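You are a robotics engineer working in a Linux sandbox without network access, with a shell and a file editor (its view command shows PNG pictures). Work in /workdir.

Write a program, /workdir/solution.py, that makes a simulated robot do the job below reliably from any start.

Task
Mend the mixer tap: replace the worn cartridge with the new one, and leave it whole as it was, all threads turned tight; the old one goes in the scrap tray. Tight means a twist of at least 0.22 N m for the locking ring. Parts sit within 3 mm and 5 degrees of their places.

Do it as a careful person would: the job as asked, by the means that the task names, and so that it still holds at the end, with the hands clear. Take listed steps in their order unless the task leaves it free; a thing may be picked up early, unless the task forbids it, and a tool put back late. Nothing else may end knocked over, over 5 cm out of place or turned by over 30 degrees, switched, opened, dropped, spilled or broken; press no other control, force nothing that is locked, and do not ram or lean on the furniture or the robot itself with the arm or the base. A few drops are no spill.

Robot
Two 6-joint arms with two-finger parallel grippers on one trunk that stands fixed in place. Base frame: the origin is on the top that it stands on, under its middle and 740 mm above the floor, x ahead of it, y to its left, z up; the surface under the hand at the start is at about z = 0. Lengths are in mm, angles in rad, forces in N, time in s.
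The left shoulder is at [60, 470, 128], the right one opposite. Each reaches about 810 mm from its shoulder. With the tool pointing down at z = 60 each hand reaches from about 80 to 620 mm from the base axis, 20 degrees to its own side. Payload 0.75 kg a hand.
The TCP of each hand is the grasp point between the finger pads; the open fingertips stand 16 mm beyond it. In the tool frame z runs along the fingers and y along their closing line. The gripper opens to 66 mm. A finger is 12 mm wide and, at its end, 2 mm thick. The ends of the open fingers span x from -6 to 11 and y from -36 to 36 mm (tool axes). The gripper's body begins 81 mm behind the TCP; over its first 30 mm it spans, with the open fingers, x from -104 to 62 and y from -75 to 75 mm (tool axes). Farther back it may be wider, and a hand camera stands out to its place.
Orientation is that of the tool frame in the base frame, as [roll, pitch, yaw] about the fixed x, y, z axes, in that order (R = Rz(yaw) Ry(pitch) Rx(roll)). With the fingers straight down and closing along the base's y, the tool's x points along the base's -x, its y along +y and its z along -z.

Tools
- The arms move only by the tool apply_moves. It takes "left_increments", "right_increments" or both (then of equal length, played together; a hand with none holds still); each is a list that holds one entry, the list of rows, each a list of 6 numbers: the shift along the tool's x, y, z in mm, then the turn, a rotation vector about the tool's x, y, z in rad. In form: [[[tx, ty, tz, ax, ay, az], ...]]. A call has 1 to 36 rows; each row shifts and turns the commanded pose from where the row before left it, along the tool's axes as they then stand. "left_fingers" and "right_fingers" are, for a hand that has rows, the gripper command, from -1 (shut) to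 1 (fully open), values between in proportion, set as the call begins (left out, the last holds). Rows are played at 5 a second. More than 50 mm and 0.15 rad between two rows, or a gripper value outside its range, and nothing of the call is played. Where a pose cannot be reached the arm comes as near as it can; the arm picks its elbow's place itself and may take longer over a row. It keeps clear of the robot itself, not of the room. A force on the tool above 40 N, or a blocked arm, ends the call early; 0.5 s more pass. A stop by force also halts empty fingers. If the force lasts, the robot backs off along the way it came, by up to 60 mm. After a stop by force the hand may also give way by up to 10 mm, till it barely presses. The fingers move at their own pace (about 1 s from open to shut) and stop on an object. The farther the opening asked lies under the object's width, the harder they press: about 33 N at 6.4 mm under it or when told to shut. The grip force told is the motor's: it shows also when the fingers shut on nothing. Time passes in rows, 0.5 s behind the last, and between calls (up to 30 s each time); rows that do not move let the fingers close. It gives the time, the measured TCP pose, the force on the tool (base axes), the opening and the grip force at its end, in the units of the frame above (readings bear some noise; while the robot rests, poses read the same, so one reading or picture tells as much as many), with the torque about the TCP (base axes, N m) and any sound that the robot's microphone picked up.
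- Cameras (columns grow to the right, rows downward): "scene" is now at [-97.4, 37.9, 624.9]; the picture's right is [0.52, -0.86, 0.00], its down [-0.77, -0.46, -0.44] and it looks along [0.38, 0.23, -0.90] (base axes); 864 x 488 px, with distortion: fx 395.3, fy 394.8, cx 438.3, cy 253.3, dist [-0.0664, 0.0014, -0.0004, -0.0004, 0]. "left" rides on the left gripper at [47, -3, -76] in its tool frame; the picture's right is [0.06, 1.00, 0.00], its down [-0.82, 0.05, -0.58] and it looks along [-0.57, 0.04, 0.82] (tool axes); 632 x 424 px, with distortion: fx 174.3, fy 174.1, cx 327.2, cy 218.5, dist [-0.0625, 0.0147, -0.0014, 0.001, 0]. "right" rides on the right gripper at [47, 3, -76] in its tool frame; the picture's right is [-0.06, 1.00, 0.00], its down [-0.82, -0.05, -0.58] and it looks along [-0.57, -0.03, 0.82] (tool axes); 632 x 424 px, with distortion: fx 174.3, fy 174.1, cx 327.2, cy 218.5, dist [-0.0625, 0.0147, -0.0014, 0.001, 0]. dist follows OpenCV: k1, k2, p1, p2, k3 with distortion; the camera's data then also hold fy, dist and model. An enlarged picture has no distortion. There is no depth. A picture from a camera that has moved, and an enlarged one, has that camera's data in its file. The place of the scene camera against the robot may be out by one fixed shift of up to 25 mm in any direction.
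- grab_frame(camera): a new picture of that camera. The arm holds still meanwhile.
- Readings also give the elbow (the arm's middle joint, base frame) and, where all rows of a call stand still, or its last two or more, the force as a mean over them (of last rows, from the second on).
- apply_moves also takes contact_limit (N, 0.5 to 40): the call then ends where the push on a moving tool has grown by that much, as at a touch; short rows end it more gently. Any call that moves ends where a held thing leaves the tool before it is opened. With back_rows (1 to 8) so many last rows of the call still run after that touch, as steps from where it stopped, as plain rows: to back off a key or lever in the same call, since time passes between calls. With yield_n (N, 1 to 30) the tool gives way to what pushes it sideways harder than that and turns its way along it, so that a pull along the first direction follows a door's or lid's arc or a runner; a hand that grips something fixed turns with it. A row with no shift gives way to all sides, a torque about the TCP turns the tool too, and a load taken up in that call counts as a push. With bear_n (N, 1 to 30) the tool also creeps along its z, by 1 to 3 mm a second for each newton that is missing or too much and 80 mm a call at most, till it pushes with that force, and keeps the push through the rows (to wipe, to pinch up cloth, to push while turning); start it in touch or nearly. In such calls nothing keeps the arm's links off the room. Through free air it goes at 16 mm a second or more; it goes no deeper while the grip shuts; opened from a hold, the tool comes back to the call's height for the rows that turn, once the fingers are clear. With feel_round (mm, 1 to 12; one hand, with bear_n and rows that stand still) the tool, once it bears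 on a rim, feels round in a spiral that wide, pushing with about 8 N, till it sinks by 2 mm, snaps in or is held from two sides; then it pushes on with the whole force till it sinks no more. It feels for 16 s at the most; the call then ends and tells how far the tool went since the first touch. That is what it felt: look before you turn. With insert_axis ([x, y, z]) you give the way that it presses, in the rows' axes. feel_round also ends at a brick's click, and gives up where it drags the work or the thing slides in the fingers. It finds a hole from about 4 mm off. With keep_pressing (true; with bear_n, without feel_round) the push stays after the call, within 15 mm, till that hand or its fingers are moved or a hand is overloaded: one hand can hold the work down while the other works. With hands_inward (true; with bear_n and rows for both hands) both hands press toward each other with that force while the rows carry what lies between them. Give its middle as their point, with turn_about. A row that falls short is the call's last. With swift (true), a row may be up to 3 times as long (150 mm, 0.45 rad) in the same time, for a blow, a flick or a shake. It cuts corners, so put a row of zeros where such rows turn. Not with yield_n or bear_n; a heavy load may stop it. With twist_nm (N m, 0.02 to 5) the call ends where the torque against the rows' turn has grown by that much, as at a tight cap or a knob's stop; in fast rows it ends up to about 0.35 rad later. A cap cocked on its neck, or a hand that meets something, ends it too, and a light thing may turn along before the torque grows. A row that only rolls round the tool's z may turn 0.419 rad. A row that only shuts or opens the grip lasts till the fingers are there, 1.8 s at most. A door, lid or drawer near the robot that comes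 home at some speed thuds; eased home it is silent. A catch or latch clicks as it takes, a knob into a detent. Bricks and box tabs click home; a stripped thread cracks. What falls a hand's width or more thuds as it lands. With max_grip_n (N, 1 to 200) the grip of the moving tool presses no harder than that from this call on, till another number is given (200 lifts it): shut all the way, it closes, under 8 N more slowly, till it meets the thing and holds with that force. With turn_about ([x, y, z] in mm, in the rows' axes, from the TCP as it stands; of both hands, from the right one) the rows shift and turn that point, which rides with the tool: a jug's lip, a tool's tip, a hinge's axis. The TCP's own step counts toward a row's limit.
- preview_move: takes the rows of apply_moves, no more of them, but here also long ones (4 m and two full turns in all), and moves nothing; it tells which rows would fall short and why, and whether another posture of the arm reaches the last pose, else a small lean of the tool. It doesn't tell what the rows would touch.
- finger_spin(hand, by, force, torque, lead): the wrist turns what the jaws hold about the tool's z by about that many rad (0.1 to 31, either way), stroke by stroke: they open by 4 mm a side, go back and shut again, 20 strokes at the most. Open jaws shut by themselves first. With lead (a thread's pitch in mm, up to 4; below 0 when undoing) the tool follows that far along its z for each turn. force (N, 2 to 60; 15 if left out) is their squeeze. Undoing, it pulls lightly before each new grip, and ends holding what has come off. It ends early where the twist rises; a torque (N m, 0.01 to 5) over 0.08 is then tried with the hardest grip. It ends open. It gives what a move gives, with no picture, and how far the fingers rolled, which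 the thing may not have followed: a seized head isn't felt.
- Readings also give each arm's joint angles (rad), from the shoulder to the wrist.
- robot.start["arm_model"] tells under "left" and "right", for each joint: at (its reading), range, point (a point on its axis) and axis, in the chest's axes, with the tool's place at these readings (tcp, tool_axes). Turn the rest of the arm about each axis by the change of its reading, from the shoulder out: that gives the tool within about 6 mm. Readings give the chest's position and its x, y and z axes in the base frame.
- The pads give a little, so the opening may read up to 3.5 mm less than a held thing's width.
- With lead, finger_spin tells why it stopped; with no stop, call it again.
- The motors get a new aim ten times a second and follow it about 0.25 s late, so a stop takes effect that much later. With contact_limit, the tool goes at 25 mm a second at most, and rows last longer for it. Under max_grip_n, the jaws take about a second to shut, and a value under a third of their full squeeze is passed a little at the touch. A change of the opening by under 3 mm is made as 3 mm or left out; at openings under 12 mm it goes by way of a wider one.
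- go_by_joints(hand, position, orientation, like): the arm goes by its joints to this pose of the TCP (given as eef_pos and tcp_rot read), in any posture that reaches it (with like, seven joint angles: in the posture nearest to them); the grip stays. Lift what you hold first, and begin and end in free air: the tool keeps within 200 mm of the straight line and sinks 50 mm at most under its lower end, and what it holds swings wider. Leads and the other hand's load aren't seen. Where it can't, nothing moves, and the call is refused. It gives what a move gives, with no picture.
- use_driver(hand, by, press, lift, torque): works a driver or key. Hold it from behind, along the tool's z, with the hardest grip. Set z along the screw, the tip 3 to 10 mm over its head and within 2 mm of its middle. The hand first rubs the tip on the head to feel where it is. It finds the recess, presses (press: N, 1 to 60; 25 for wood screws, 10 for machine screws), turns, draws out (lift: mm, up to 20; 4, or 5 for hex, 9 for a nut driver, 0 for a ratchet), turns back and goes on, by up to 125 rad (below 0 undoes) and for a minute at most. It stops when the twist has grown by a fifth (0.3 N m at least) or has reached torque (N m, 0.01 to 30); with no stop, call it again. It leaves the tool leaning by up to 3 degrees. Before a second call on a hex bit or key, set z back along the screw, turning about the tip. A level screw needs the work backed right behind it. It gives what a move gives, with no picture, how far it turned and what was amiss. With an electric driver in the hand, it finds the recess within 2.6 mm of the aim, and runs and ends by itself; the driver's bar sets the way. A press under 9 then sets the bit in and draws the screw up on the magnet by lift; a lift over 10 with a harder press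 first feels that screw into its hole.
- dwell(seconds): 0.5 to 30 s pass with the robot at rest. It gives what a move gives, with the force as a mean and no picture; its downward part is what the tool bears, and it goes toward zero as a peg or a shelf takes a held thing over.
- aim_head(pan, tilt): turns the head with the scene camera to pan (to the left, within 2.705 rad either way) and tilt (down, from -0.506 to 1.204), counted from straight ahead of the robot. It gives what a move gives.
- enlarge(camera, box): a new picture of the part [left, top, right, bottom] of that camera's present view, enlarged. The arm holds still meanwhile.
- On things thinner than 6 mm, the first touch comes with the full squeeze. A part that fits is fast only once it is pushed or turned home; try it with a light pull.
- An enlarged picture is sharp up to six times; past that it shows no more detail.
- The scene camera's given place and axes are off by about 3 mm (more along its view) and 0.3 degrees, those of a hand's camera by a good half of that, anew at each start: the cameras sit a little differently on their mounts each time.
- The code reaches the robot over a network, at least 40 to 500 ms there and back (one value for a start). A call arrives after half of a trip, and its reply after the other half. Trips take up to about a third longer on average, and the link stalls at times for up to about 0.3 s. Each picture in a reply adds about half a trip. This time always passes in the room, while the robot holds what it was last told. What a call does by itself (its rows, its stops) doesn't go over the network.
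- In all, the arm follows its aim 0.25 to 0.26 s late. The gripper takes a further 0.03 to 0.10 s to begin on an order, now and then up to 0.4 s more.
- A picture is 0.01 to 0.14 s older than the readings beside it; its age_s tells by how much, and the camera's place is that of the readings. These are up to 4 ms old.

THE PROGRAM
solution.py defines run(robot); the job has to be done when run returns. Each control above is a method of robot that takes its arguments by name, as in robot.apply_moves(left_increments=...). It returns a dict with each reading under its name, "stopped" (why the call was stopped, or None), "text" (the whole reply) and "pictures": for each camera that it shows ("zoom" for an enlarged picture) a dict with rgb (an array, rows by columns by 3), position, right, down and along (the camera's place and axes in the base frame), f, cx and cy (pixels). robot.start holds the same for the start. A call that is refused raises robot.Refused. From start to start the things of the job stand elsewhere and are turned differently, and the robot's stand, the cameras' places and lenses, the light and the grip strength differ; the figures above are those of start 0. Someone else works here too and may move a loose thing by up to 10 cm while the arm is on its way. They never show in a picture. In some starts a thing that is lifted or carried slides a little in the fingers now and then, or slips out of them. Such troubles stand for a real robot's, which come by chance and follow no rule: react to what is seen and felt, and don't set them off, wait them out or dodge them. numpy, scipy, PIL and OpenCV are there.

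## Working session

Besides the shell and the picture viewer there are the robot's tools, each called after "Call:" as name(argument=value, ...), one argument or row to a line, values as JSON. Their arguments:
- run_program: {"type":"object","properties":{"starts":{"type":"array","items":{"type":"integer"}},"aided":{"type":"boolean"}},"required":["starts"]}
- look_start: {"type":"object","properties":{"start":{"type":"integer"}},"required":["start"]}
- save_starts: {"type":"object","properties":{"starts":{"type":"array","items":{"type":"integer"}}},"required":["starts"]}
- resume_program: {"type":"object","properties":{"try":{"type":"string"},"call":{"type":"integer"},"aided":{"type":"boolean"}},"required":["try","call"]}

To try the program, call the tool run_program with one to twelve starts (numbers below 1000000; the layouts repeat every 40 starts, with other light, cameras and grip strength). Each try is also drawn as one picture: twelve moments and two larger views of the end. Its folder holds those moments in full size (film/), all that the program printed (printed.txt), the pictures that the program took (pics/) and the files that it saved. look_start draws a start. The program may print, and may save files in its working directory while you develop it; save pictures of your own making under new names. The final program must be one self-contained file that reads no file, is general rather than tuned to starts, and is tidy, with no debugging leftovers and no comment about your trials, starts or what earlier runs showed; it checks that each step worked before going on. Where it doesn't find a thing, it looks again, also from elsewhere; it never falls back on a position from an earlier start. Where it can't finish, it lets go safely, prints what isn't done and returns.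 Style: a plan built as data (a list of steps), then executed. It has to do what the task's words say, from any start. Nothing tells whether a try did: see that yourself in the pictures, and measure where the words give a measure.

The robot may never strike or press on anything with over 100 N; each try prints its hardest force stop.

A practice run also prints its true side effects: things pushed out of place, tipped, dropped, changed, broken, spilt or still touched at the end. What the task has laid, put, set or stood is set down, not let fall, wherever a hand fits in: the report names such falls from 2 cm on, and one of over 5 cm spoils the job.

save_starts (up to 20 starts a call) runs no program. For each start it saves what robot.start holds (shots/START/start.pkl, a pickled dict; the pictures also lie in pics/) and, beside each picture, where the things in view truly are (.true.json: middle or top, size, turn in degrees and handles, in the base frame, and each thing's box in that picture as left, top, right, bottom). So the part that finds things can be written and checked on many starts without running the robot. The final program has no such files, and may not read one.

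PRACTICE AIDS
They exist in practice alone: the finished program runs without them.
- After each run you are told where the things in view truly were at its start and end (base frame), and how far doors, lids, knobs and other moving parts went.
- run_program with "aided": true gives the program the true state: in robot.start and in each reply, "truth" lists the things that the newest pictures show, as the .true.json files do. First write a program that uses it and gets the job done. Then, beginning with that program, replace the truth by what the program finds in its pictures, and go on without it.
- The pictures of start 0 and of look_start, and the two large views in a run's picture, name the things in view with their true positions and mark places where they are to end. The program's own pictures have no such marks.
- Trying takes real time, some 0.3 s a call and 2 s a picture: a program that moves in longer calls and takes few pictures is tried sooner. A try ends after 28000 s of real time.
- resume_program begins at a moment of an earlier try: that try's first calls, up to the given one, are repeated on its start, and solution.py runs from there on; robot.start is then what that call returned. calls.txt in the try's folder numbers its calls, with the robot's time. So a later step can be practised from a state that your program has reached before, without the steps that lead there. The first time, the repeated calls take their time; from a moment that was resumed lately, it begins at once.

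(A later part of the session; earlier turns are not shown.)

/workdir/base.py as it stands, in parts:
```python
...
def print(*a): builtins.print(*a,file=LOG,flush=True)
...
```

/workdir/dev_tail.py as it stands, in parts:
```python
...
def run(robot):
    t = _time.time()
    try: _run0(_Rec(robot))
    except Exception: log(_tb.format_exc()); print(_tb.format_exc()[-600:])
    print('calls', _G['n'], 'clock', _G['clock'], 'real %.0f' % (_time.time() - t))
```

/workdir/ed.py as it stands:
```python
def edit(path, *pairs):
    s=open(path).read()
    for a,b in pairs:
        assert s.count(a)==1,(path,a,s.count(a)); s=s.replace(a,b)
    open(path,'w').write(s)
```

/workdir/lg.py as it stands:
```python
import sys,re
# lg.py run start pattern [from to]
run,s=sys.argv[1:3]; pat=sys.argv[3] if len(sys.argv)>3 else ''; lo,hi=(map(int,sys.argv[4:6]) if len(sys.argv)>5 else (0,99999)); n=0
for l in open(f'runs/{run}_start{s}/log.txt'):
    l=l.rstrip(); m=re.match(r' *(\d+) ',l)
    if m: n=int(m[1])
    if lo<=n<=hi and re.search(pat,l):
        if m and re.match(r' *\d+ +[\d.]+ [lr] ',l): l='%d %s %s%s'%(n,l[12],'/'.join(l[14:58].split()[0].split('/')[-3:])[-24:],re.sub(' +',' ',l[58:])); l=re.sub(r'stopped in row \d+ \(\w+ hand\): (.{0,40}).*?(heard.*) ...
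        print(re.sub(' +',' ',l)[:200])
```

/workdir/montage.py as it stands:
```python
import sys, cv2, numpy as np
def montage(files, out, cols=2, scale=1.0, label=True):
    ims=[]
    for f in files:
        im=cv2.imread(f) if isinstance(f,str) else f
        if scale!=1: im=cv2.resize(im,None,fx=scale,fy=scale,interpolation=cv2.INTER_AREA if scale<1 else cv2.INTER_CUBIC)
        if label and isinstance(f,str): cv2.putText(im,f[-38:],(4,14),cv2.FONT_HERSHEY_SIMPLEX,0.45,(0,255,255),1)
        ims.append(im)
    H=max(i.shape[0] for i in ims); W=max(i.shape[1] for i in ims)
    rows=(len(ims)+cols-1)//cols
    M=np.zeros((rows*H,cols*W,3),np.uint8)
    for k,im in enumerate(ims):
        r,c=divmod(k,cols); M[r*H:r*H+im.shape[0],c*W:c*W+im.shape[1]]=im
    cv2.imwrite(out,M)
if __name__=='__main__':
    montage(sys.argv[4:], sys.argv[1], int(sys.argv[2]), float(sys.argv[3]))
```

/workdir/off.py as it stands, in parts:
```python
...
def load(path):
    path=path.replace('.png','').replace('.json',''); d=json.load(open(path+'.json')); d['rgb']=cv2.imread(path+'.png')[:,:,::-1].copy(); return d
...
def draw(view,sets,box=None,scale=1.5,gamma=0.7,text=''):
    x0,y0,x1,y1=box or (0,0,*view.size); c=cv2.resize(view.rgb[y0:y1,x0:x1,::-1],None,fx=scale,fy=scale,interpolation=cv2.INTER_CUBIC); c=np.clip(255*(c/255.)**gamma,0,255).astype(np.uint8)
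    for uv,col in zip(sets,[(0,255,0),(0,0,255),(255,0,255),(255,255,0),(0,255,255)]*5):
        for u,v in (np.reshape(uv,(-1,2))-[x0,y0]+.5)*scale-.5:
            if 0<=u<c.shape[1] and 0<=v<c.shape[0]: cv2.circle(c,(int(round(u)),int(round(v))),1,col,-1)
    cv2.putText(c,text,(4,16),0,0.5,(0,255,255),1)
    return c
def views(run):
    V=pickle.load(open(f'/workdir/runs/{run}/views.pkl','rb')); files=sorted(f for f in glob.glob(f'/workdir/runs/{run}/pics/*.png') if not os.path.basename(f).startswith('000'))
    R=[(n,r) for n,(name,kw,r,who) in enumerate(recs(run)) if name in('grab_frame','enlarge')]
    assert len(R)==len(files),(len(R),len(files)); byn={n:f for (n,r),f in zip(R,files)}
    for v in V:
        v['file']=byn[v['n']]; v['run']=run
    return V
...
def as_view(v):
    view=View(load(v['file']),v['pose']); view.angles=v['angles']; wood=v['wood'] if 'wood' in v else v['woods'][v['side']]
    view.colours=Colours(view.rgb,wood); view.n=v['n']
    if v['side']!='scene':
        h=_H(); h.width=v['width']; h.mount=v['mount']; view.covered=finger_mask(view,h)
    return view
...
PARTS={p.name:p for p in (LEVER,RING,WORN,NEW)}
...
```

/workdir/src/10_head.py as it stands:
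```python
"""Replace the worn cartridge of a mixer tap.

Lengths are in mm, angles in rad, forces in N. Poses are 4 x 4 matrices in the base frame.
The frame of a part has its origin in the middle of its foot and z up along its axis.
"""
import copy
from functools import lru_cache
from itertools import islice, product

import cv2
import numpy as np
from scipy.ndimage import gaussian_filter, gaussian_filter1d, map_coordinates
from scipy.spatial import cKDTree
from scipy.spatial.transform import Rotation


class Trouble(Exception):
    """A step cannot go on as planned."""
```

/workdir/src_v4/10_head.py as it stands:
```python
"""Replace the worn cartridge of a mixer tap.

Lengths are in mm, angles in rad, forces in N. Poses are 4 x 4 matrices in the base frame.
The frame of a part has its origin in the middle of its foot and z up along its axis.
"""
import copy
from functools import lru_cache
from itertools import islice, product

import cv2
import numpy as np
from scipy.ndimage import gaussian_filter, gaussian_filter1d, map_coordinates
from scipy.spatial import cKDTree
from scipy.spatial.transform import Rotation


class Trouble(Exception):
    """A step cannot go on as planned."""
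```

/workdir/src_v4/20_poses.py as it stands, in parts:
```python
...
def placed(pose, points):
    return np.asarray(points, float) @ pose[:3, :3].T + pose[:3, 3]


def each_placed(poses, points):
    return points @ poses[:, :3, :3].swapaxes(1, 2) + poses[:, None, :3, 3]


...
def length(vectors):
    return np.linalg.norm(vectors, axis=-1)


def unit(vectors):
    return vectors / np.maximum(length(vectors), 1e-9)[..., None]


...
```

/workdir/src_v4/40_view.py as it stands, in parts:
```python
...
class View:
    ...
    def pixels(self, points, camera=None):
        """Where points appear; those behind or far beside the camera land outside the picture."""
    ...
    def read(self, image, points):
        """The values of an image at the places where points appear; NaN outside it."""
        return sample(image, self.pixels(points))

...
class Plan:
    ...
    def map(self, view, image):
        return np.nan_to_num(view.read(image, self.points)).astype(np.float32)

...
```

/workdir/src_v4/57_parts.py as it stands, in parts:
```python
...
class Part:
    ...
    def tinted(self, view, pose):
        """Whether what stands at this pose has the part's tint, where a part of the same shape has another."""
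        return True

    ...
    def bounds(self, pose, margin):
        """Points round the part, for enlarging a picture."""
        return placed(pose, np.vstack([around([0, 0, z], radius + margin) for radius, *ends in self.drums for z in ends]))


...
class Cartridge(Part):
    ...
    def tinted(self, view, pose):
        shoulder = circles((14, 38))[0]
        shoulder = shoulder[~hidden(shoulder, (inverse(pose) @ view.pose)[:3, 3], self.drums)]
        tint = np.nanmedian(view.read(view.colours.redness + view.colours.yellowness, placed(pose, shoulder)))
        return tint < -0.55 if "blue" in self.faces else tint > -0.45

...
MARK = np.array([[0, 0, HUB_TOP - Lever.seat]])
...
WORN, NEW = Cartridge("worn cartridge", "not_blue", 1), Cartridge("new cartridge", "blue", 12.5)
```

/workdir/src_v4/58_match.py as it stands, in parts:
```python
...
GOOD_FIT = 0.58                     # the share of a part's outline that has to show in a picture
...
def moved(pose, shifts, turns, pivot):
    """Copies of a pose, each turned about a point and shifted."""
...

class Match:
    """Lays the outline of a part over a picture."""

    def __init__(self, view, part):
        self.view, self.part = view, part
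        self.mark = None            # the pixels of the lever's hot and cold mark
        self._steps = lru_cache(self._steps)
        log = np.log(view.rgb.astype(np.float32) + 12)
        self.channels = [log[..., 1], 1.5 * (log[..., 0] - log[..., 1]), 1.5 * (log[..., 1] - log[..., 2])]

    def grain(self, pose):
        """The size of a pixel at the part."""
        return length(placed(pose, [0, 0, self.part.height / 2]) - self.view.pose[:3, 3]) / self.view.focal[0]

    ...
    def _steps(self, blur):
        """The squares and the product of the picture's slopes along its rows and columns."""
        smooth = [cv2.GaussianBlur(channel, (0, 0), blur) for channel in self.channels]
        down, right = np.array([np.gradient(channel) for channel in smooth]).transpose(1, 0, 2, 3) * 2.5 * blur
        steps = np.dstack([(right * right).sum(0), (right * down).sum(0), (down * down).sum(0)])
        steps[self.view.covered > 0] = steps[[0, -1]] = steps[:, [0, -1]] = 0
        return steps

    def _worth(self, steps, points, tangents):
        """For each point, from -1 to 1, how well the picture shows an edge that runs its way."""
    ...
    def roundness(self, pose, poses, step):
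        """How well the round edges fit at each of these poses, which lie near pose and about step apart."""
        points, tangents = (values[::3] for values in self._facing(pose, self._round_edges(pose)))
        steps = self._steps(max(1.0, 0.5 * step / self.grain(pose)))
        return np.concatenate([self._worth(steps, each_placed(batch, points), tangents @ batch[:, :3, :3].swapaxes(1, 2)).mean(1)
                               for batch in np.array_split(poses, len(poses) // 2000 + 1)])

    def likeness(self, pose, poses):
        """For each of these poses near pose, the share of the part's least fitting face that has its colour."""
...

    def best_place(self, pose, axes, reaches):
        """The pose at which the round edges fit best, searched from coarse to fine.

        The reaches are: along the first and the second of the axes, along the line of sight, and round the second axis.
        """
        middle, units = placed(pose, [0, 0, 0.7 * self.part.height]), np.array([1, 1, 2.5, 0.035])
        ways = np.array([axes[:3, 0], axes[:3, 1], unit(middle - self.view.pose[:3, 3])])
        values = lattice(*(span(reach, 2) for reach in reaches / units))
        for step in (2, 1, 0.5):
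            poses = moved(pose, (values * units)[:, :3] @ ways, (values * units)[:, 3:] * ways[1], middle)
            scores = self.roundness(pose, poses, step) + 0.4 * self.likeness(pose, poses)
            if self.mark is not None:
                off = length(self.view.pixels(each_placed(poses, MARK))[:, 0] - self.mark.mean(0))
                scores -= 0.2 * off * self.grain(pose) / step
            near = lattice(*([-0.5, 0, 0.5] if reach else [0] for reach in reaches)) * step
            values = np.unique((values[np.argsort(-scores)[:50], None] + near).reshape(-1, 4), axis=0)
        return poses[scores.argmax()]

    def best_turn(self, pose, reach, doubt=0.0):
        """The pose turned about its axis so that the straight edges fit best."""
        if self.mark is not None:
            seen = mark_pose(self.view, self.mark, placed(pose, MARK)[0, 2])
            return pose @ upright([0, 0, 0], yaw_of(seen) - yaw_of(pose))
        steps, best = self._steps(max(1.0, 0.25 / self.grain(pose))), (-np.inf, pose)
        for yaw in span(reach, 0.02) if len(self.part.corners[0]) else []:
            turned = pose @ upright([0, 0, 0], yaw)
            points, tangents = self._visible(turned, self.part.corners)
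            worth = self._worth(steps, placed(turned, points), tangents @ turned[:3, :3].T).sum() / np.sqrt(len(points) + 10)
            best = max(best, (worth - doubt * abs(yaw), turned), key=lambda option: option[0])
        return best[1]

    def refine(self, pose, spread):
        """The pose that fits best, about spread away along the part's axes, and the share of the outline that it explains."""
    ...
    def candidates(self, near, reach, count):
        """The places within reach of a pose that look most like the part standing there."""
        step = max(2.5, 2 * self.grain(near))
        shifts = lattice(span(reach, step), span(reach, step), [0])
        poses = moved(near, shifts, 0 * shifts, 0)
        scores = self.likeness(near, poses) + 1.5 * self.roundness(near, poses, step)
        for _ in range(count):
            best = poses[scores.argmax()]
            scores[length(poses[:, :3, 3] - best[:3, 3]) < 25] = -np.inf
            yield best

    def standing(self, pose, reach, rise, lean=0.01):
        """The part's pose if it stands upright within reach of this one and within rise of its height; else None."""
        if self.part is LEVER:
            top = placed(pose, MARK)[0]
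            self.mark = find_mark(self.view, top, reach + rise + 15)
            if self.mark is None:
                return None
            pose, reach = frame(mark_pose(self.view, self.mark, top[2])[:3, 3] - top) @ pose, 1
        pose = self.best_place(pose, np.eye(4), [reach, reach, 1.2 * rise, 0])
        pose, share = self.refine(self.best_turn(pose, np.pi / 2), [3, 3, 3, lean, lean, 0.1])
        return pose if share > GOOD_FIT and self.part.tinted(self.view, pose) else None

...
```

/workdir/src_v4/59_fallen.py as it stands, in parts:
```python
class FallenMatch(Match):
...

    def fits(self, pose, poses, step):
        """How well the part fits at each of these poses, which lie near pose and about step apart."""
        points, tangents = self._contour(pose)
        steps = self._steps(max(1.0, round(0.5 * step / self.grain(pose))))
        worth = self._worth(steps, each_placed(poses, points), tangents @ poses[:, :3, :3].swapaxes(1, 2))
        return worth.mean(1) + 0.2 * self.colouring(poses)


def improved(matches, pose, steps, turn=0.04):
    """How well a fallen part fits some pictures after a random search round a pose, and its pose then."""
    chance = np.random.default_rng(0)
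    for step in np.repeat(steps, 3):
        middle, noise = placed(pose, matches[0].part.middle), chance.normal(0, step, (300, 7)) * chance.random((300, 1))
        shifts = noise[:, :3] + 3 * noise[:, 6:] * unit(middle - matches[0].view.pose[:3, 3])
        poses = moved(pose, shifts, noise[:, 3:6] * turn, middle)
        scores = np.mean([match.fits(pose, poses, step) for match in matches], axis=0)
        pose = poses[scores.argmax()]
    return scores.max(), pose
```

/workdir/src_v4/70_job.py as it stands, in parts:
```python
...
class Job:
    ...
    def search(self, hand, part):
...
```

```bash
cd /workdir; python3 lg.py 024 59 'TROUBLE|STOP|stopped|MATCH fit_ring|MATCH remove'| cut -c1-200; python3 lg.py 024 93 'TROUBLE|stopped'
```

```text
 35 MATCH remove/take_off/pull_loose/grip_on_tap/see_on_tap lever share 0.99 seat [ 0.1 -0.4 -0.6] turn [ 0.2 0. -0.2] (0.1 s)
 57 MATCH remove/take_off/check_hold lever share 1.00 at [181.9 -27.4 188.3] off [-0.4 0. -0.1] turn [0.3 0.3 0. ] held [-0.6 0.3 23.6] (0.1 s)
 67 MATCH remove/put_aside/carry/check_hold lever share 0.96 at [ 2.7 230.4 30. ] off [ 0.7 -0.2 -1.4] turn [-0.1 -0.4 0.6] held [ 0.1 0.5 24.9] (0.1 s)
 84 MATCH remove/take_off/unscrew/grip_on_tap/see_on_tap locking ring share 0.77 seat [ 0.1 0.8 -0.2] turn [-0.6 0.6 0. ] (0.1 s)
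 125 MATCH remove/take_off/check_hold locking ring share 0.87 at [181.6 -26. 189.6] off [0.1 1.1 0.5] turn [-0.6 -0. -0. ] held [-0.6 0.5 23.1] (0.2 s)
 135 MATCH remove/put_aside/carry/check_hold locking ring share 0.87 at [-117.6 173.8 28.2] off [ 0.7 -0.2 -0.6] turn [-0. -0.3 -0. ] held [-1. -0.1 23.7] (0.2 s)
 246 MATCH fit_ring/bring_over/fetch/pick/search/spot locking ring share 0.94 at [-118.2 170.3 -0.9] off [ 1.5 -0.5 -0.9] turn [0.6 0.2 0. ] (0.1 s)
 249 MATCH fit_ring/bring_over/fetch/pick locking ring share 0.86 at [-119.4 170.5 0.1] off [-1.2 -0.2 1.1] turn [0. 0. 0.] (0.1 s)
 261 MATCH fit_ring/bring_over/fetch/pick/check_hold locking ring share 0.89 at [-117.3 170.7 37.1] off [1.6 0. 0.6] turn [-0.2 0.1 0. ] held [-0.9 1. 20.3] (0.3 s)
 265 MATCH fit_ring/bring_over/carry/check_hold locking ring share 0.89 at [180.5 -27.9 194.7] off [ 0.7 -0.3 1.8] turn [0.3 0.1 0. ] held [-1.4 1.6 18.6] (0.3 s)
 286 TROUBLE fit_ring: the locking ring does not go over the cartridge
 314 MATCH fit_ring/bring_over/fetch/pick/search/spot locking ring share 0.92 at [-120. 167.5 -0.9] off [ 1.2 -1.4 -0.9] turn [ 0.2 -0.6 0. ] (0.1 s)
 317 MATCH fit_ring/bring_over/fetch/pick locking ring share 0.81 at [-120.7 167.7 0.2] off [0.2 0.7 1.2] turn [-0.1 -0.1 0. ] (0.1 s)
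 329 MATCH fit_ring/bring_over/fetch/pick/check_hold locking ring share 0.89 at [-118.2 168.5 36.7] off [-0.2 -1.5 0.6] turn [ 0.2 -0. -0. ] held [-0.1 0.6 20.8] (0.3 s)
 333 MATCH fit_ring/bring_over/carry/check_hold locking ring share 0.86 at [180.3 -29.7 192.6] off [ 0.5 0.3 -0.8] turn [ 0.1 -0.1 -0. ] held [ 0.4 0.2 21.5] (0.2 s)
 425 MATCH fit_ring/leave_on_tap/is_seated/see_on_tap locking ring share 0.75 seat [-0.4 -0.3 -0.3] turn [ 0.2 -0.8 0. ] (0.1 s)
486 l fit_lever/push/press p 1.1 0.3 178.4 tilt 0.5 q6-0.22 F 0.8 -4.6 2.1 tw-0.03 w 43.2 STOP the force on the tool passed its limit a 
488 l fit_lever/push/press p 1.1 0.4 178.4 tilt 0.6 q6-0.22 F 1.3 -4.1 3.0 tw 0.01 w 43.2 STOP the force on the tool passed its limit a 
489 l fit_lever/push/press p 1.0 0.5 176.9 tilt 0.6 q6-0.22 F 0.9 -4.7 1.3 tw-0.04 w 43.2 STOP the force on the tool passed its limit a heard: snap
446 l fit_lever/push/press p -0.7 0.5 174.5 tilt 3.4 q6 2.88 F -5.1 17.0 -14.0 tw 0.00 w 43.2 STOP the force on the tool passed its limit a heard: snap
```

```bash
cd /workdir; cat off.py; cat t2.py; python3 lg.py 024 59 '' 262 290 | cut -c1-150;  python3 lg.py 024 59 '' 470 492 | cut -c1-150
```

```text
"""offline helpers: loads the program's parts into this namespace"""
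import glob,json,pickle,sys,os
for _f in sorted(glob.glob('/workdir/src/[1-8]*.py')): exec(compile(open(_f).read(),_f,'exec'))
from scipy.optimize import least_squares
from plot import panel,save
from montage import montage
np.set_printoptions(precision=2, suppress=True, linewidth=190)
def load(path):
    path=path.replace('.png','').replace('.json',''); d=json.load(open(path+'.json')); d['rgb']=cv2.imread(path+'.png')[:,:,::-1].copy(); return d
def recs(run):
    out=[]; f=open(f'/workdir/runs/{run}/rec.pkl','rb')
    while True:
        try: out.append(pickle.load(f))
        except (EOFError,pickle.UnpicklingError): return out
class Stub:
    def __init__(s,start): s.start=start
def shot(s): return pickle.load(open(f'/workdir/shots/{s}/start.pkl','rb'))
def things(s): return {t['name']:t for c in ('scene','left','right') for t in json.load(open(f'/workdir/shots/{s}/pics/000_{c}.true.json'))['things']}
def draw(view,sets,box=None,scale=1.5,gamma=0.7,text=''):
    x0,y0,x1,y1=box or (0,0,*view.size); c=cv2.resize(view.rgb[y0:y1,x0:x1,::-1],None,fx=scale,fy=scale,interpolation=cv2.INTER_CUBIC); c=np.clip(255*(c/255.)**gamma,0,255).astype(np.uint8)
    for uv,col in zip(sets,[(0,255,0),(0,0,255),(255,0,255),(255,255,0),(0,255,255)]*5):
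        for u,v in (np.reshape(uv,(-1,2))-[x0,y0]+.5)*scale-.5:
            if 0<=u<c.shape[1] and 0<=v<c.shape[0]: cv2.circle(c,(int(round(u)),int(round(v))),1,col,-1)
    cv2.putText(c,text,(4,16),0,0.5,(0,255,255),1)
    return c
def views(run):
    V=pickle.load(open(f'/workdir/runs/{run}/views.pkl','rb')); files=sorted(f for f in glob.glob(f'/workdir/runs/{run}/pics/*.png') if not os.path.basename(f).startswith('000'))
    R=[(n,r) for n,(name,kw,r,who) in enumerate(recs(run)) if name in('grab_frame','enlarge')]
    assert len(R)==len(files),(len(R),len(files)); byn={n:f for (n,r),f in zip(R,files)}
    for v in V:
        v['file']=byn[v['n']]; v['run']=run
    return V
def as_view_old(v):
    view=View(load(v['file']),v['pose']); view.angles=v['angles']; return view
class _H: pass
def as_view(v):
    view=View(load(v['file']),v['pose']); view.angles=v['angles']; wood=v['wood'] if 'wood' in v else v['woods'][v['side']]
    view.colours=Colours(view.rgb,wood); view.n=v['n']
    if v['side']!='scene':
        h=_H(); h.width=v['width']; h.mount=v['mount']; view.covered=finger_mask(view,h)
    return view
def overlay(view,part,pose,size=400,text=''):
    m=Match(view,part); uv=[view.pixels(placed(pose,m._visible(pose,e)[0])) for e in (m._round_edges(pose),part.corners)]; c=view.pixels(part.bounds(pose,8)); lo=np.clip(c.min(0)-15,0,view.size-20).astype(int); hi=np.clip(c.max(0)+15,lo+20,view.size).astype(int)
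    return draw(view,uv,(*lo,*hi),size/(hi-lo).max(),text=text)
PARTS={p.name:p for p in (LEVER,RING,WORN,NEW)}
def job_of(run, upto=10**6, side=None):
    """rebuilds a Job from a recorded run (true chains uncorrected)"""
    R=recs(run); V=views(run); start=dict(R[0][2]); 
    for c in start['pictures']: start['pictures'][c]['rgb']=cv2.imread(f'/workdir/runs/{run}/pics/000_{c}.png')[:,:,::-1] if os.path.exists(f'/workdir/runs/{run}/pics/000_{c}.png') else np.zeros((424,632,3),np.uint8)
    job=Job(Stub(start)); V=[v for v in V if v['n']<=upto]; last=V[-1]; job.tap=last['tap']; job.places={PARTS[k]:v for k,v in last['places'].items()}
    ov=[v for v in V if v['side']=='scene' and v['who'].startswith('calibrate')]; later=[v for v in views(run) if v['side']=='scene' and v['n']>ov[-1]['n']]
    shift=later[0]['pose'][:3,3]-load(later[0]['file'])['position'] if later else np.zeros(3); ov=[as_view(v) for v in ov][::-1]
    for view in ov: view.pose=frame(shift)@view.pose
    job.table=Table(ov,job.tap)
    job.hand=job.hands[[v for v in V if v['side']!='scene'][0]['side']=='right']
    return job
def photos(*runs):
    """(run, part, truth, whole view record, zoom view record) of fallen parts"""
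    import re,ast
    out=[]
    for d in sorted(d for r in runs for d in glob.glob(f'/workdir/runs/{r}_*')):
        run=os.path.basename(d); V={v['n']:v for v in views(run)}; truth=None
        for l in open(d+'/log.txt'):
            if l.startswith('TRUE'): truth=ast.literal_eval(l[5:])
            m=re.match(r'PHOTO (.*) (\d+)$',l)
            if m and int(m[2])+1 in V: out.append((run,PARTS[m[1]],truth,V[int(m[2])],V[int(m[2])+1]))
    return out
from off import *
import time
from multiprocessing import Pool
def one(a):
    run,part,t,Z=a; part=PARTS[part]; z=Z[0]; job=views(run)
    if z['side']!=[v for v in job if v['side']!='scene'][0]['side']: Z=Z[:2]
    V=[as_view(z) for z in Z]; place=np.array(t['centre'],float); tap0=job[0]['truth']['locking ring']['centre']; place[:2]+=z['tap'][:2,3]-tap0[:2]; true=place.copy()
    place[:2]+=np.random.default_rng(z['n']).normal(0,8,2); place[2]=20 if place[2]<45 else 60 if place[2]<100 else 160
    t0=time.time(); M=[FallenMatch(view,part) for view in V]; G=[g for m in M[:2] for g in m.guesses(place,45,4)]; t1=time.time()
    F=sorted([improved(M,g,(3,2,1.3,0.8)) for g in G],key=lambda f:-f[0]); score,pose=F[0]; rival=[f[0] for f in F if length(placed(f[1],part.landmarks)-placed(pose,part.landmarks)).max()>20]
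    c=placed(pose,[38,0,22.5] if part is LEVER else [0,0,part.height/2]); tilt=np.degrees(np.arccos(np.clip(pose[2,2],-1,1)))
    text=f"{run[-3:]} {z['n']} {part.name[:5]} {z['side'][0]}{len(V)} t{t['tilt']}/{tilt:.0f} d{(c-true).round()} sc{score:.2f} rival {max(rival,default=0):.2f} col{[round(float(m.colouring(pose[None])[0]),2) for m in M]} ({t1-t0:.1f}+{time.time()-t1:.1f}s)"
    ims=[]
    for m,view in list(zip(M,V))[-2:]:
        uv=view.pixels(placed(pose,list(m._contour(pose))[0])); mid=view.pixels(true); r=min((75 if part is LEVER else 48)/m.grain(frame(true)),210); mid=np.clip(mid,r,view.size-r)
        ims.append(cv2.resize(draw(view,[uv],(*(mid-r).astype(int),*(mid+r).astype(int)),230/(2*r),text=f"{run[-3:]} {z['n']} t{t['tilt']}/{tilt:.0f} {score:.2f}"),(230,230)))
    return text,ims
if __name__=='__main__':
    names=sys.argv[1].split(','); P={}
    for r,p,t,w,z in photos(*sys.argv[2:]):
        if p.name[:3] in names: P.setdefault((r,p.name),(r,p.name,t,[]))[3].append(z)
    with Pool(2) as pool: out=pool.map(one,list(P.values()))
    for t,_ in out: print(t)
    montage([im for _,ims in out for im in ims][:56],'v/a.png',8)
264 l carry/travel/follow p -2.3 0.0 213.3 tilt 1.0 q6 2.69 F 7.8-27.7 9.6 tw 0.08 w 51.5
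 265 picture left fit_ring/bring_over/carry/check_hold
 265 MATCH fit_ring/bring_over/carry/check_hold locking ring share 0.89 at [180.5 -27.9 194.7] off [ 0.7 -0.3 1.8] turn [0.3 0.1 0. ] held [-1.4 1.6 1
266 l bring_over/settle/nudge p -0.9 -0.2 204.2 tilt 0.5 q6 2.69 F 7.8-26.9 9.3 tw 0.02 w 51.5
267 l bring_over/settle/nudge p -2.0 -1.2 202.9 tilt 0.5 q6 2.70 F -6.6 23.9 -11.7 tw 0.04 w 51.5
268 l fit_ring/lower/nudge p -1.9 -2.1 200.6 tilt 0.5 q6 2.70 F 7.8-28.1 9.5 tw 0.04 w 51.5
269 l fit_ring/lower/nudge p -2.0 -2.0 200.7 tilt 0.4 q6 2.70 F 6.2-19.6 4.6 tw 0.02 w 51.5
270 l fit_ring/lower/nudge p -1.5 -1.4 195.9 tilt 0.5 q6 2.70 F 8.0-27.3 8.4 tw 0.01 w 51.5
271 l fit_ring/lower/nudge p -1.8 -0.3 195.1 tilt 0.7 q6 2.70 F 6.8-28.9 9.0 tw-0.06 w 51.5
272 l fit_ring/lower/nudge p -2.0 -0.4 191.7 tilt 0.7 q6 2.69 F 6.8-27.5 8.8 tw-0.07 w 51.5
273 l fit_ring/lower/nudge p -2.1 -0.4 188.7 tilt 0.7 q6 2.69 F 6.4-27.6 7.3 tw 0.01 w 51.5
274 l fit_ring/lower/nudge p -1.7 -2.2 188.0 tilt 0.3 q6 2.70 F 7.0-24.9 7.3 tw 0.02 w 51.5
275 l fit_ring/lower/nudge p -1.4 -0.9 186.3 tilt 0.5 q6 2.70 F 2.4 -6.7 -1.1 tw-0.02 w 51.5
276 l fit_ring/lower/nudge p -1.5 -1.3 184.0 tilt 0.6 q6 2.70 F 0.8 -5.4 6.8 tw 0.02 w 51.5
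277 l fit_ring/lower/nudge p -2.1 -1.4 181.3 tilt 0.8 q6 2.70 F 1.0 -5.4 6.4 tw-0.01 w 51.5
278 l fit_ring/lower/nudge p -2.7 -2.2 176.9 tilt 0.8 q6 2.69 F 5.7-23.0 5.5 tw-0.04 w 51.5
279 l fit_ring/lower/nudge p -1.4 -2.1 174.6 tilt 0.6 q6 2.69 F 6.5-25.7 6.7 tw 0.05 w 51.5
280 l fit_ring/lower/nudge p -1.6 -1.7 171.9 tilt 0.6 q6 2.70 F 6.6-26.7 6.9 tw 0.04 w 51.5
281 l fit_ring/lower/nudge p -1.4 -1.0 169.1 tilt 0.6 q6 2.70 F 6.9-26.0 5.6 tw 0.03 w 51.5
282 l fit_ring/lower/nudge p -1.7 -1.0 165.8 tilt 0.7 q6 2.70 F 1.6 -4.5 5.1 tw 0.01 w 51.5
283 l fit_ring/lower/nudge p -1.8 -1.0 161.8 tilt 0.6 q6 2.70 F 4.2-18.9 1.8 tw 0.01 w 51.5
284 l fit_ring/lower/nudge p -1.6 -0.9 160.6 tilt 0.6 q6 2.70 F 6.2-21.5 3.9 tw 0.05 w 51.5
285 l fit_ring/lower/nudge p -1.8 -0.8 159.6 tilt 0.5 q6 2.70 F -0.7 3.5 6.0 tw-0.02 w 51.5
286 l fit_ring/lower/nudge p -1.9 -0.9 159.4 tilt 0.7 q6 2.70 F 2.4-17.2 18.0 tw-0.00 w 51.5
 286 TROUBLE fit_ring: the locking ring does not go over the cartridge
287 l free_hands/fingers p -2.0 -1.0 159.4 tilt 0.8 q6 2.70 F 2.7-11.1 4.9 tw 0.03 w 51.5
288 l free_hands/move/follow p -3.0 -1.8 216.1 tilt 1.0 q6 2.70 F -6.6 26.4 -13.5 tw 0.02 w 51.5
 290 picture scene free_hands/put_aside/parking/survey
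470 l fit_lever/lower/nudge p 1.1 0.7 203.6 tilt 0.5 q6-0.22 F 7.3-28.1 9.0 tw-0.00 w 43.2
471 l fit_lever/lower/nudge p 1.7 1.1 201.6 tilt 0.5 q6-0.22 F 7.1-28.4 8.1 tw-0.01 w 43.2
472 l fit_lever/lower/nudge p 1.0 0.9 199.2 tilt 0.1 q6-0.22 F 7.2-28.0 8.1 tw 0.02 w 43.2
473 l fit_lever/lower/nudge p 1.3 1.1 196.9 tilt 0.3 q6-0.22 F -0.9 1.0 0.1 tw-0.01 w 43.2
474 l fit_lever/lower/nudge p 1.5 0.1 192.1 tilt 0.6 q6-0.23 F 1.5 -6.6 5.8 tw 0.04 w 43.2
475 l fit_lever/lower/nudge p 1.3 0.3 187.8 tilt 0.7 q6-0.22 F 5.1-20.9 2.6 tw 0.02 w 43.2
476 l fit_lever/lower/nudge p 1.3 0.5 187.8 tilt 0.3 q6-0.22 F 6.5-26.9 7.0 tw-0.03 w 43.2
477 l fit_lever/lower/nudge p 1.4 0.4 183.8 tilt 0.2 q6-0.22 F 2.5 -7.9 5.6 tw-0.00 w 43.2
478 l fit_lever/lower/nudge p 1.1 0.6 179.8 tilt 0.3 q6-0.22 F 3.0 -7.4 7.0 tw 0.03 w 43.2
479 l fit_lever/push/press p 1.0 0.5 178.6 tilt 0.5 q6-0.22 F 0.6 -2.0 5.0 tw 0.03 w 43.2
480 l fit_lever/push/press p 1.0 0.5 178.5 tilt 0.6 q6-0.22 F 4.2-16.1 15.1 tw 0.04 w 43.2
481 l fit_lever/push/press p 1.1 0.5 178.4 tilt 0.6 q6-0.22 F 0.9 -2.8 12.0 tw 0.00 w 43.2
482 l fit_lever/push/press p 1.1 0.5 178.4 tilt 0.6 q6-0.22 F -1.5 6.8 7.6 tw-0.03 w 43.2
483 l fit_lever/push/press p 1.1 0.5 178.3 tilt 0.6 q6-0.22 F 1.6 -6.4 17.4 tw-0.02 w 43.2
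484 l fit_lever/push/press p 1.1 0.5 178.3 tilt 0.6 q6-0.22 F -1.0 4.3 12.9 tw 0.04 w 43.2
485 l fit_lever/push/press p 1.2 0.5 178.2 tilt 0.6 q6-0.22 F -3.2 12.3 10.4 tw 0.02 w 43.2
486 l fit_lever/push/press p 1.1 0.3 178.4 tilt 0.5 q6-0.22 F 0.8 -4.6 2.1 tw-0.03 w 43.2 STOP the force on the tool passed its limit a 
487 l fit_lever/push/press p 1.1 0.5 178.2 tilt 0.6 q6-0.22 F 1.4 -2.2 20.7 tw-0.00 w 43.2
488 l fit_lever/push/press p 1.1 0.4 178.4 tilt 0.6 q6-0.22 F 1.3 -4.1 3.0 tw 0.01 w 43.2 STOP the force on the tool passed its limit a 
489 l fit_lever/push/press p 1.0 0.5 176.9 tilt 0.6 q6-0.22 F 0.9 -4.7 1.3 tw-0.04 w 43.2 STOP the force on the tool passed its limit a heard: snap
490 l fit_lever/push/press p 1.1 0.4 176.9 tilt 0.6 q6-0.22 F 5.4-20.1 4.4 tw-0.00 w 43.2
491 l ve_on_tap/let_go/fingers p 0.8 1.4 177.8 tilt 0.8 q6-0.22 F 5.9-22.4 5.3 tw 0.01 w 64.0
492 l let_go/move/follow p 1.9 3.1 236.3 tilt 1.6 q6-0.22 F -7.2 25.6 -13.1 tw-0.03 w 64.0
```

```bash
cd /workdir; cat > t1.py <<'E'
from off import *
run='024_start95'; V={v['n']:v for v in views(run)}; M=pickle.load(open(f'runs/{run}/matches.pkl','rb'))
ims=[]
for n in (200,201,202,203,208,209,210,213):
    v=as_view(V[n]); ims.append(cv2.resize(draw(v,[v.pixels(WORN.bounds(V[n]['places']['worn cartridge'],0))],text=str(n)),(474,318)))
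montage(ims,'v/a.png',3)
E
python3 t1.py
```

```text
(no output)
```

View /workdir/v/a.png

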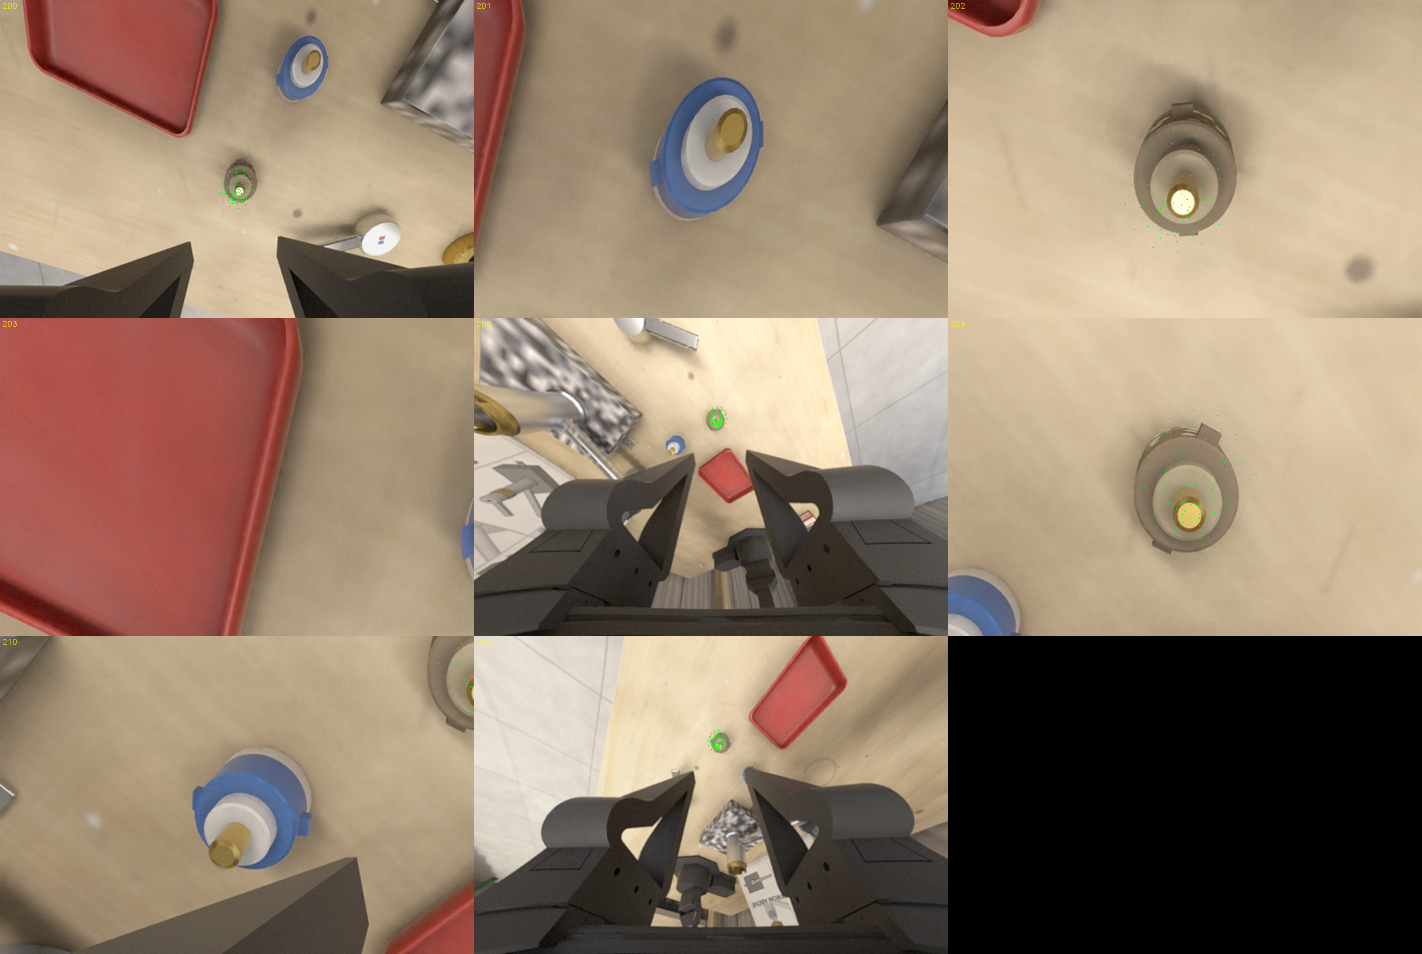

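```bash
cd /workdir; python3 - <<'E'
from ed import edit
edit('src/10_head.py', ("from functools import lru_cache\n", ""))
edit('src/58_match.py',
("        self._steps = lru_cache(self._steps)\n", "        self.slopes = {}\n"),
('''        smooth = [cv2.GaussianBlur(channel, (0, 0), blur) for channel in self.channels]
        down, right = np.array([np.gradient(channel) for channel in smooth]).transpose(1, 0, 2, 3) * 2.5 * blur
        steps = np.dstack([(right * right).sum(0), (right * down).sum(0), (down * down).sum(0)])
        steps[self.view.covered > 0] = steps[[0, -1]] = steps[:, [0, -1]] = 0
        return steps
''','''        blur = max(1.0, round(2 * blur) / 2)
        if blur not in self.slopes:
            smooth = [cv2.GaussianBlur(channel, (0, 0), blur) for channel in self.channels]
            down, right = np.array([np.gradient(channel) for channel in smooth]).transpose(1, 0, 2, 3) * 2.5 * blur
            steps = self.slopes[blur] = np.dstack([(right * right).sum(0), (right * down).sum(0), (down * down).sum(0)])
            steps[self.view.covered > 0] = steps[[0, -1]] = steps[:, [0, -1]] = 0
        return self.slopes[blur]
'''),
('''        steps = self._steps(max(1.0, 0.5 * step / self.grain(pose)))
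        return np.concatenate([self._worth(steps, each_placed(batch, points), tangents @ batch[:, :3, :3].swapaxes(1, 2)).mean(1)
                               for batch in np.array_split(poses, len(poses) // 2000 + 1)])
''','''        steps = self._steps(0.5 * step / self.grain(pose))
        return self._worth(steps, each_placed(poses, points), tangents @ poses[:, :3, :3].swapaxes(1, 2)).mean(1)
'''),
('''    def best_place(self''','''    def fits(self, pose, poses, step):
        """How well the part fits at each of these poses, which lie near pose and about step apart."""
        scores = self.roundness(pose, poses, step) + 0.4 * self.likeness(pose, poses)
        if self.mark is None:
            return scores
        off = length(self.view.pixels(each_placed(poses, MARK))[:, 0] - self.mark.mean(0))
        return scores - 0.2 * off * self.grain(pose) / step

    def best_place(self'''),
('''            scores = self.roundness(pose, poses, step) + 0.4 * self.likeness(pose, poses)
            if self.mark is not None:
                off = length(self.view.pixels(each_placed(poses, MARK))[:, 0] - self.mark.mean(0))
                scores -= 0.2 * off * self.grain(pose) / step
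''','''            scores = np.concatenate([self.fits(pose, batch, step) for batch in batches(poses)])
'''),
("self._steps(max(1.0, 0.25 / self.grain(pose)))","self._steps(0.25 / self.grain(pose))"),
("        scores = self.likeness(near, poses) + 1.5 * self.roundness(near, poses, step)\n",
 "        scores = np.concatenate([self.likeness(near, batch) + 1.5 * self.roundness(near, batch, step) for batch in batches(poses)])\n"),
('''class Match:''','''def batches(poses):
    return np.array_split(poses, len(poses) // 1000 + 1)


def improved(matches, pose, steps, turn):
    """How well a part fits some pictures after a random search round a pose, and its pose then."""
    chance = np.random.default_rng(0)
    for step in np.repeat(steps, 3):
        middle, noise = placed(pose, matches[0].part.middle), chance.normal(0, step, (300, 7)) * chance.random((300, 1))
        shifts = noise[:, :3] + 3 * noise[:, 6:] * unit(middle - matches[0].view.pose[:3, 3])
        poses = moved(pose, shifts, noise[:, 3:6] * turn, middle)
        scores = np.mean([match.fits(pose, poses, step) for match in matches], axis=0)
        pose = poses[scores.argmax()]
    return scores.max(), pose


class Match:'''),
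('''        pose, share = self.refine(self.best_turn(pose, np.pi / 2), [3, 3, 3, lean, lean, 0.1])
''','''        if lean > 0.03:
            pose = improved([self], pose, (2, 1, 0.5), lean)[1]
        pose, share = self.refine(self.best_turn(pose, np.pi / 2), [3, 3, 3, lean, lean, 0.1])
'''),
("return pose if share > GOOD_FIT and self.part.tinted(self.view, pose) else None","return pose if share > GOOD_FIT and pose[2, 2] > 0.98 and self.part.tinted(self.view, pose) else None"),
)
s=open('src/59_fallen.py').read()
s=s[:s.index('def improved')].replace("self._steps(max(1.0, round(0.5 * step / self.grain(pose))))","self._steps(0.5 * step / self.grain(pose))")
open('src/59_fallen.py','w').write(s)
edit('dev_tail.py', ("'real %.0f' % (_time.time() - t))", "'real %.0f' % (_time.time() - t), 'MB', __import__('resource').getrusage(0).ru_maxrss // 1024)"))
E
cat > t3.py <<'E'
# replays logged matches with the present code: t3.py run[,run] filter-regex
from off import *
import re,time
from multiprocessing import Pool
def one(run):
    V={v['n']:v for v in views(run)}; out=[]; main=[v for v in V.values() if v['side']!='scene'][0]['side']
    for m in pickle.load(open(f'runs/{run}/matches.pkl','rb')):
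        v=V[m['n']]; tag=f"{m['kind']} {'main' if v['side']==main else 'scene' if v['side']=='scene' else 'other'} {m['part']} {m['who']}"
        if not re.search(sys.argv[2],tag): continue
        M=Match(as_view(v),PARTS[m['part']]); sh=[0]; r0=M.refine
        def ref(*a):
            p,s=r0(*a); sh[0]=max(sh[0],s); return p,s
        M.refine=ref; t=time.process_time(); pose=getattr(M,m['kind'])(*m['args'])
        d='' if pose is None else 'tilt %.1f z %.1f'%(np.degrees(np.arccos(min(1,pose[2,2]))),pose[2,3])
        ch=(pose is None)!=(m['pose'] is None) or pose is not None and length((pose-m['pose'])[:3,3])>1.5
        if pose is not None and m['pose'] is not None: d+=' moved %s was tilt %.1f'%((pose-m['pose'])[:3,3].round(1),np.degrees(np.arccos(min(1,m['pose'][2,2]))))
        out.append((ch,f"{run} {m['n']} {tag[:32]} {m['share']:.2f}->{sh[0]:.2f} {d} ({time.process_time()-t:.1f}s)"))
    return out
if __name__=='__main__':
    runs=sorted(os.path.basename(d) for r in sys.argv[1].split(',') for d in glob.glob(f'runs/{r}_*'))
    with Pool(2) as p: out=sum(p.map(one,runs),[])
    for ch,l in out:
        if ch or len(sys.argv)>3: print('*' if ch else ' ',l)
    print(len(out),'matches')
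E
python3 t3.py 024 'other|scene' all; python3 t3.py 024 ' main '
```

```text
  024_start81 38 standing scene new cartridge fin 0.85->0.85 tilt 0.6 z 8.7 moved [-0.1  0.   0.3] was tilt 0.6 (0.3s)
  024_start81 208 standing other worn cartridge sc 0.72->0.71 tilt 0.4 z -1.3 moved [0. 0. 0.] was tilt 0.4 (0.2s)
  024_start81 211 standing other worn cartridge sc 0.78->0.78 tilt 0.2 z 0.4 moved [0. 0. 0.] was tilt 0.2 (0.2s)
  024_start81 227 in_fingers other worn cartridge  0.86->0.86 tilt 0.3 z 30.4 moved [0. 0. 0.] was tilt 0.3 (0.3s)
  024_start81 231 in_fingers other worn cartridge  0.86->0.89 tilt 0.1 z 47.7 moved [-0.  0. -0.] was tilt 0.1 (0.3s)
  024_start91 32 standing scene new cartridge fin 0.85->0.85 tilt 0.5 z 19.1 moved [ 0.   0.  -0.1] was tilt 0.5 (0.3s)
* 024_start92 202 standing other worn cartridge sc 0.70->0.79 tilt 2.4 z 2.8 moved [-0.  -0.  -1.9] was tilt 2.1 (0.3s)
  024_start92 205 standing other worn cartridge sc 0.87->0.87 tilt 0.4 z -2.0 moved [0. 0. 0.] was tilt 0.4 (0.1s)
  024_start92 226 in_fingers other worn cartridge  0.90->0.90 tilt 0.1 z 36.4 moved [0. 0. 0.] was tilt 0.1 (0.3s)
  024_start92 231 in_fingers other worn cartridge  0.87->0.87 tilt 0.5 z 48.4 moved [0. 0. 0.] was tilt 0.5 (0.3s)
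  024_start93 33 standing scene new cartridge fin 0.83->0.82 tilt 0.2 z 22.0 moved [ 0.  0. -0.] was tilt 0.3 (0.3s)
  024_start94 670 standing other worn cartridge sc 0.78->0.80 tilt 2.1 z 1.6 moved [ 0.   0.  -0.1] was tilt 2.1 (0.3s)
  024_start94 673 standing other worn cartridge sc 0.79->0.79 tilt 0.2 z 0.2 moved [0. 0. 0.] was tilt 0.2 (0.1s)
  024_start94 698 in_fingers other worn cartridge  0.82->0.83 tilt 0.1 z 34.0 moved [-0. -0.  0.] was tilt 0.1 (0.3s)
  024_start94 700 in_fingers other worn cartridge  0.85->0.85 tilt 0.2 z 48.6 moved [0. 0. 0.] was tilt 0.2 (0.3s)
  024_start94 703 in_fingers other worn cartridge  0.86->0.86 tilt 0.2 z 51.2 moved [0. 0. 0.] was tilt 0.2 (0.3s)
  024_start95 201 standing other worn cartridge sc 0.30->0.36  (0.3s)
* 024_start95 202 standing other worn cartridge sc 0.56->0.76 tilt 2.9 z -1.0 (0.2s)
  024_start95 203 standing other worn cartridge sc 0.21->0.20  (0.2s)
  024_start95 205 standing scene worn cartridge sc 0.25->0.24  (0.2s)
  024_start95 206 standing scene worn cartridge sc 0.81->0.82 tilt 0.9 z 16.6 moved [-0.2  0.   0.5] was tilt 0.7 (0.2s)
* 024_start95 209 standing other worn cartridge sc 0.35->0.71 tilt 2.4 z -0.9 (0.2s)
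  024_start95 210 standing other worn cartridge sc 0.22->0.24  (0.2s)
  024_start95 211 standing other worn cartridge sc 0.19->0.20  (0.2s)
  024_start96 38 standing scene new cartridge fin 0.85->0.85 tilt 0.2 z 22.0 moved [-0.  -0.   0.1] was tilt 0.2 (0.3s)
25 matches
297 matches
```

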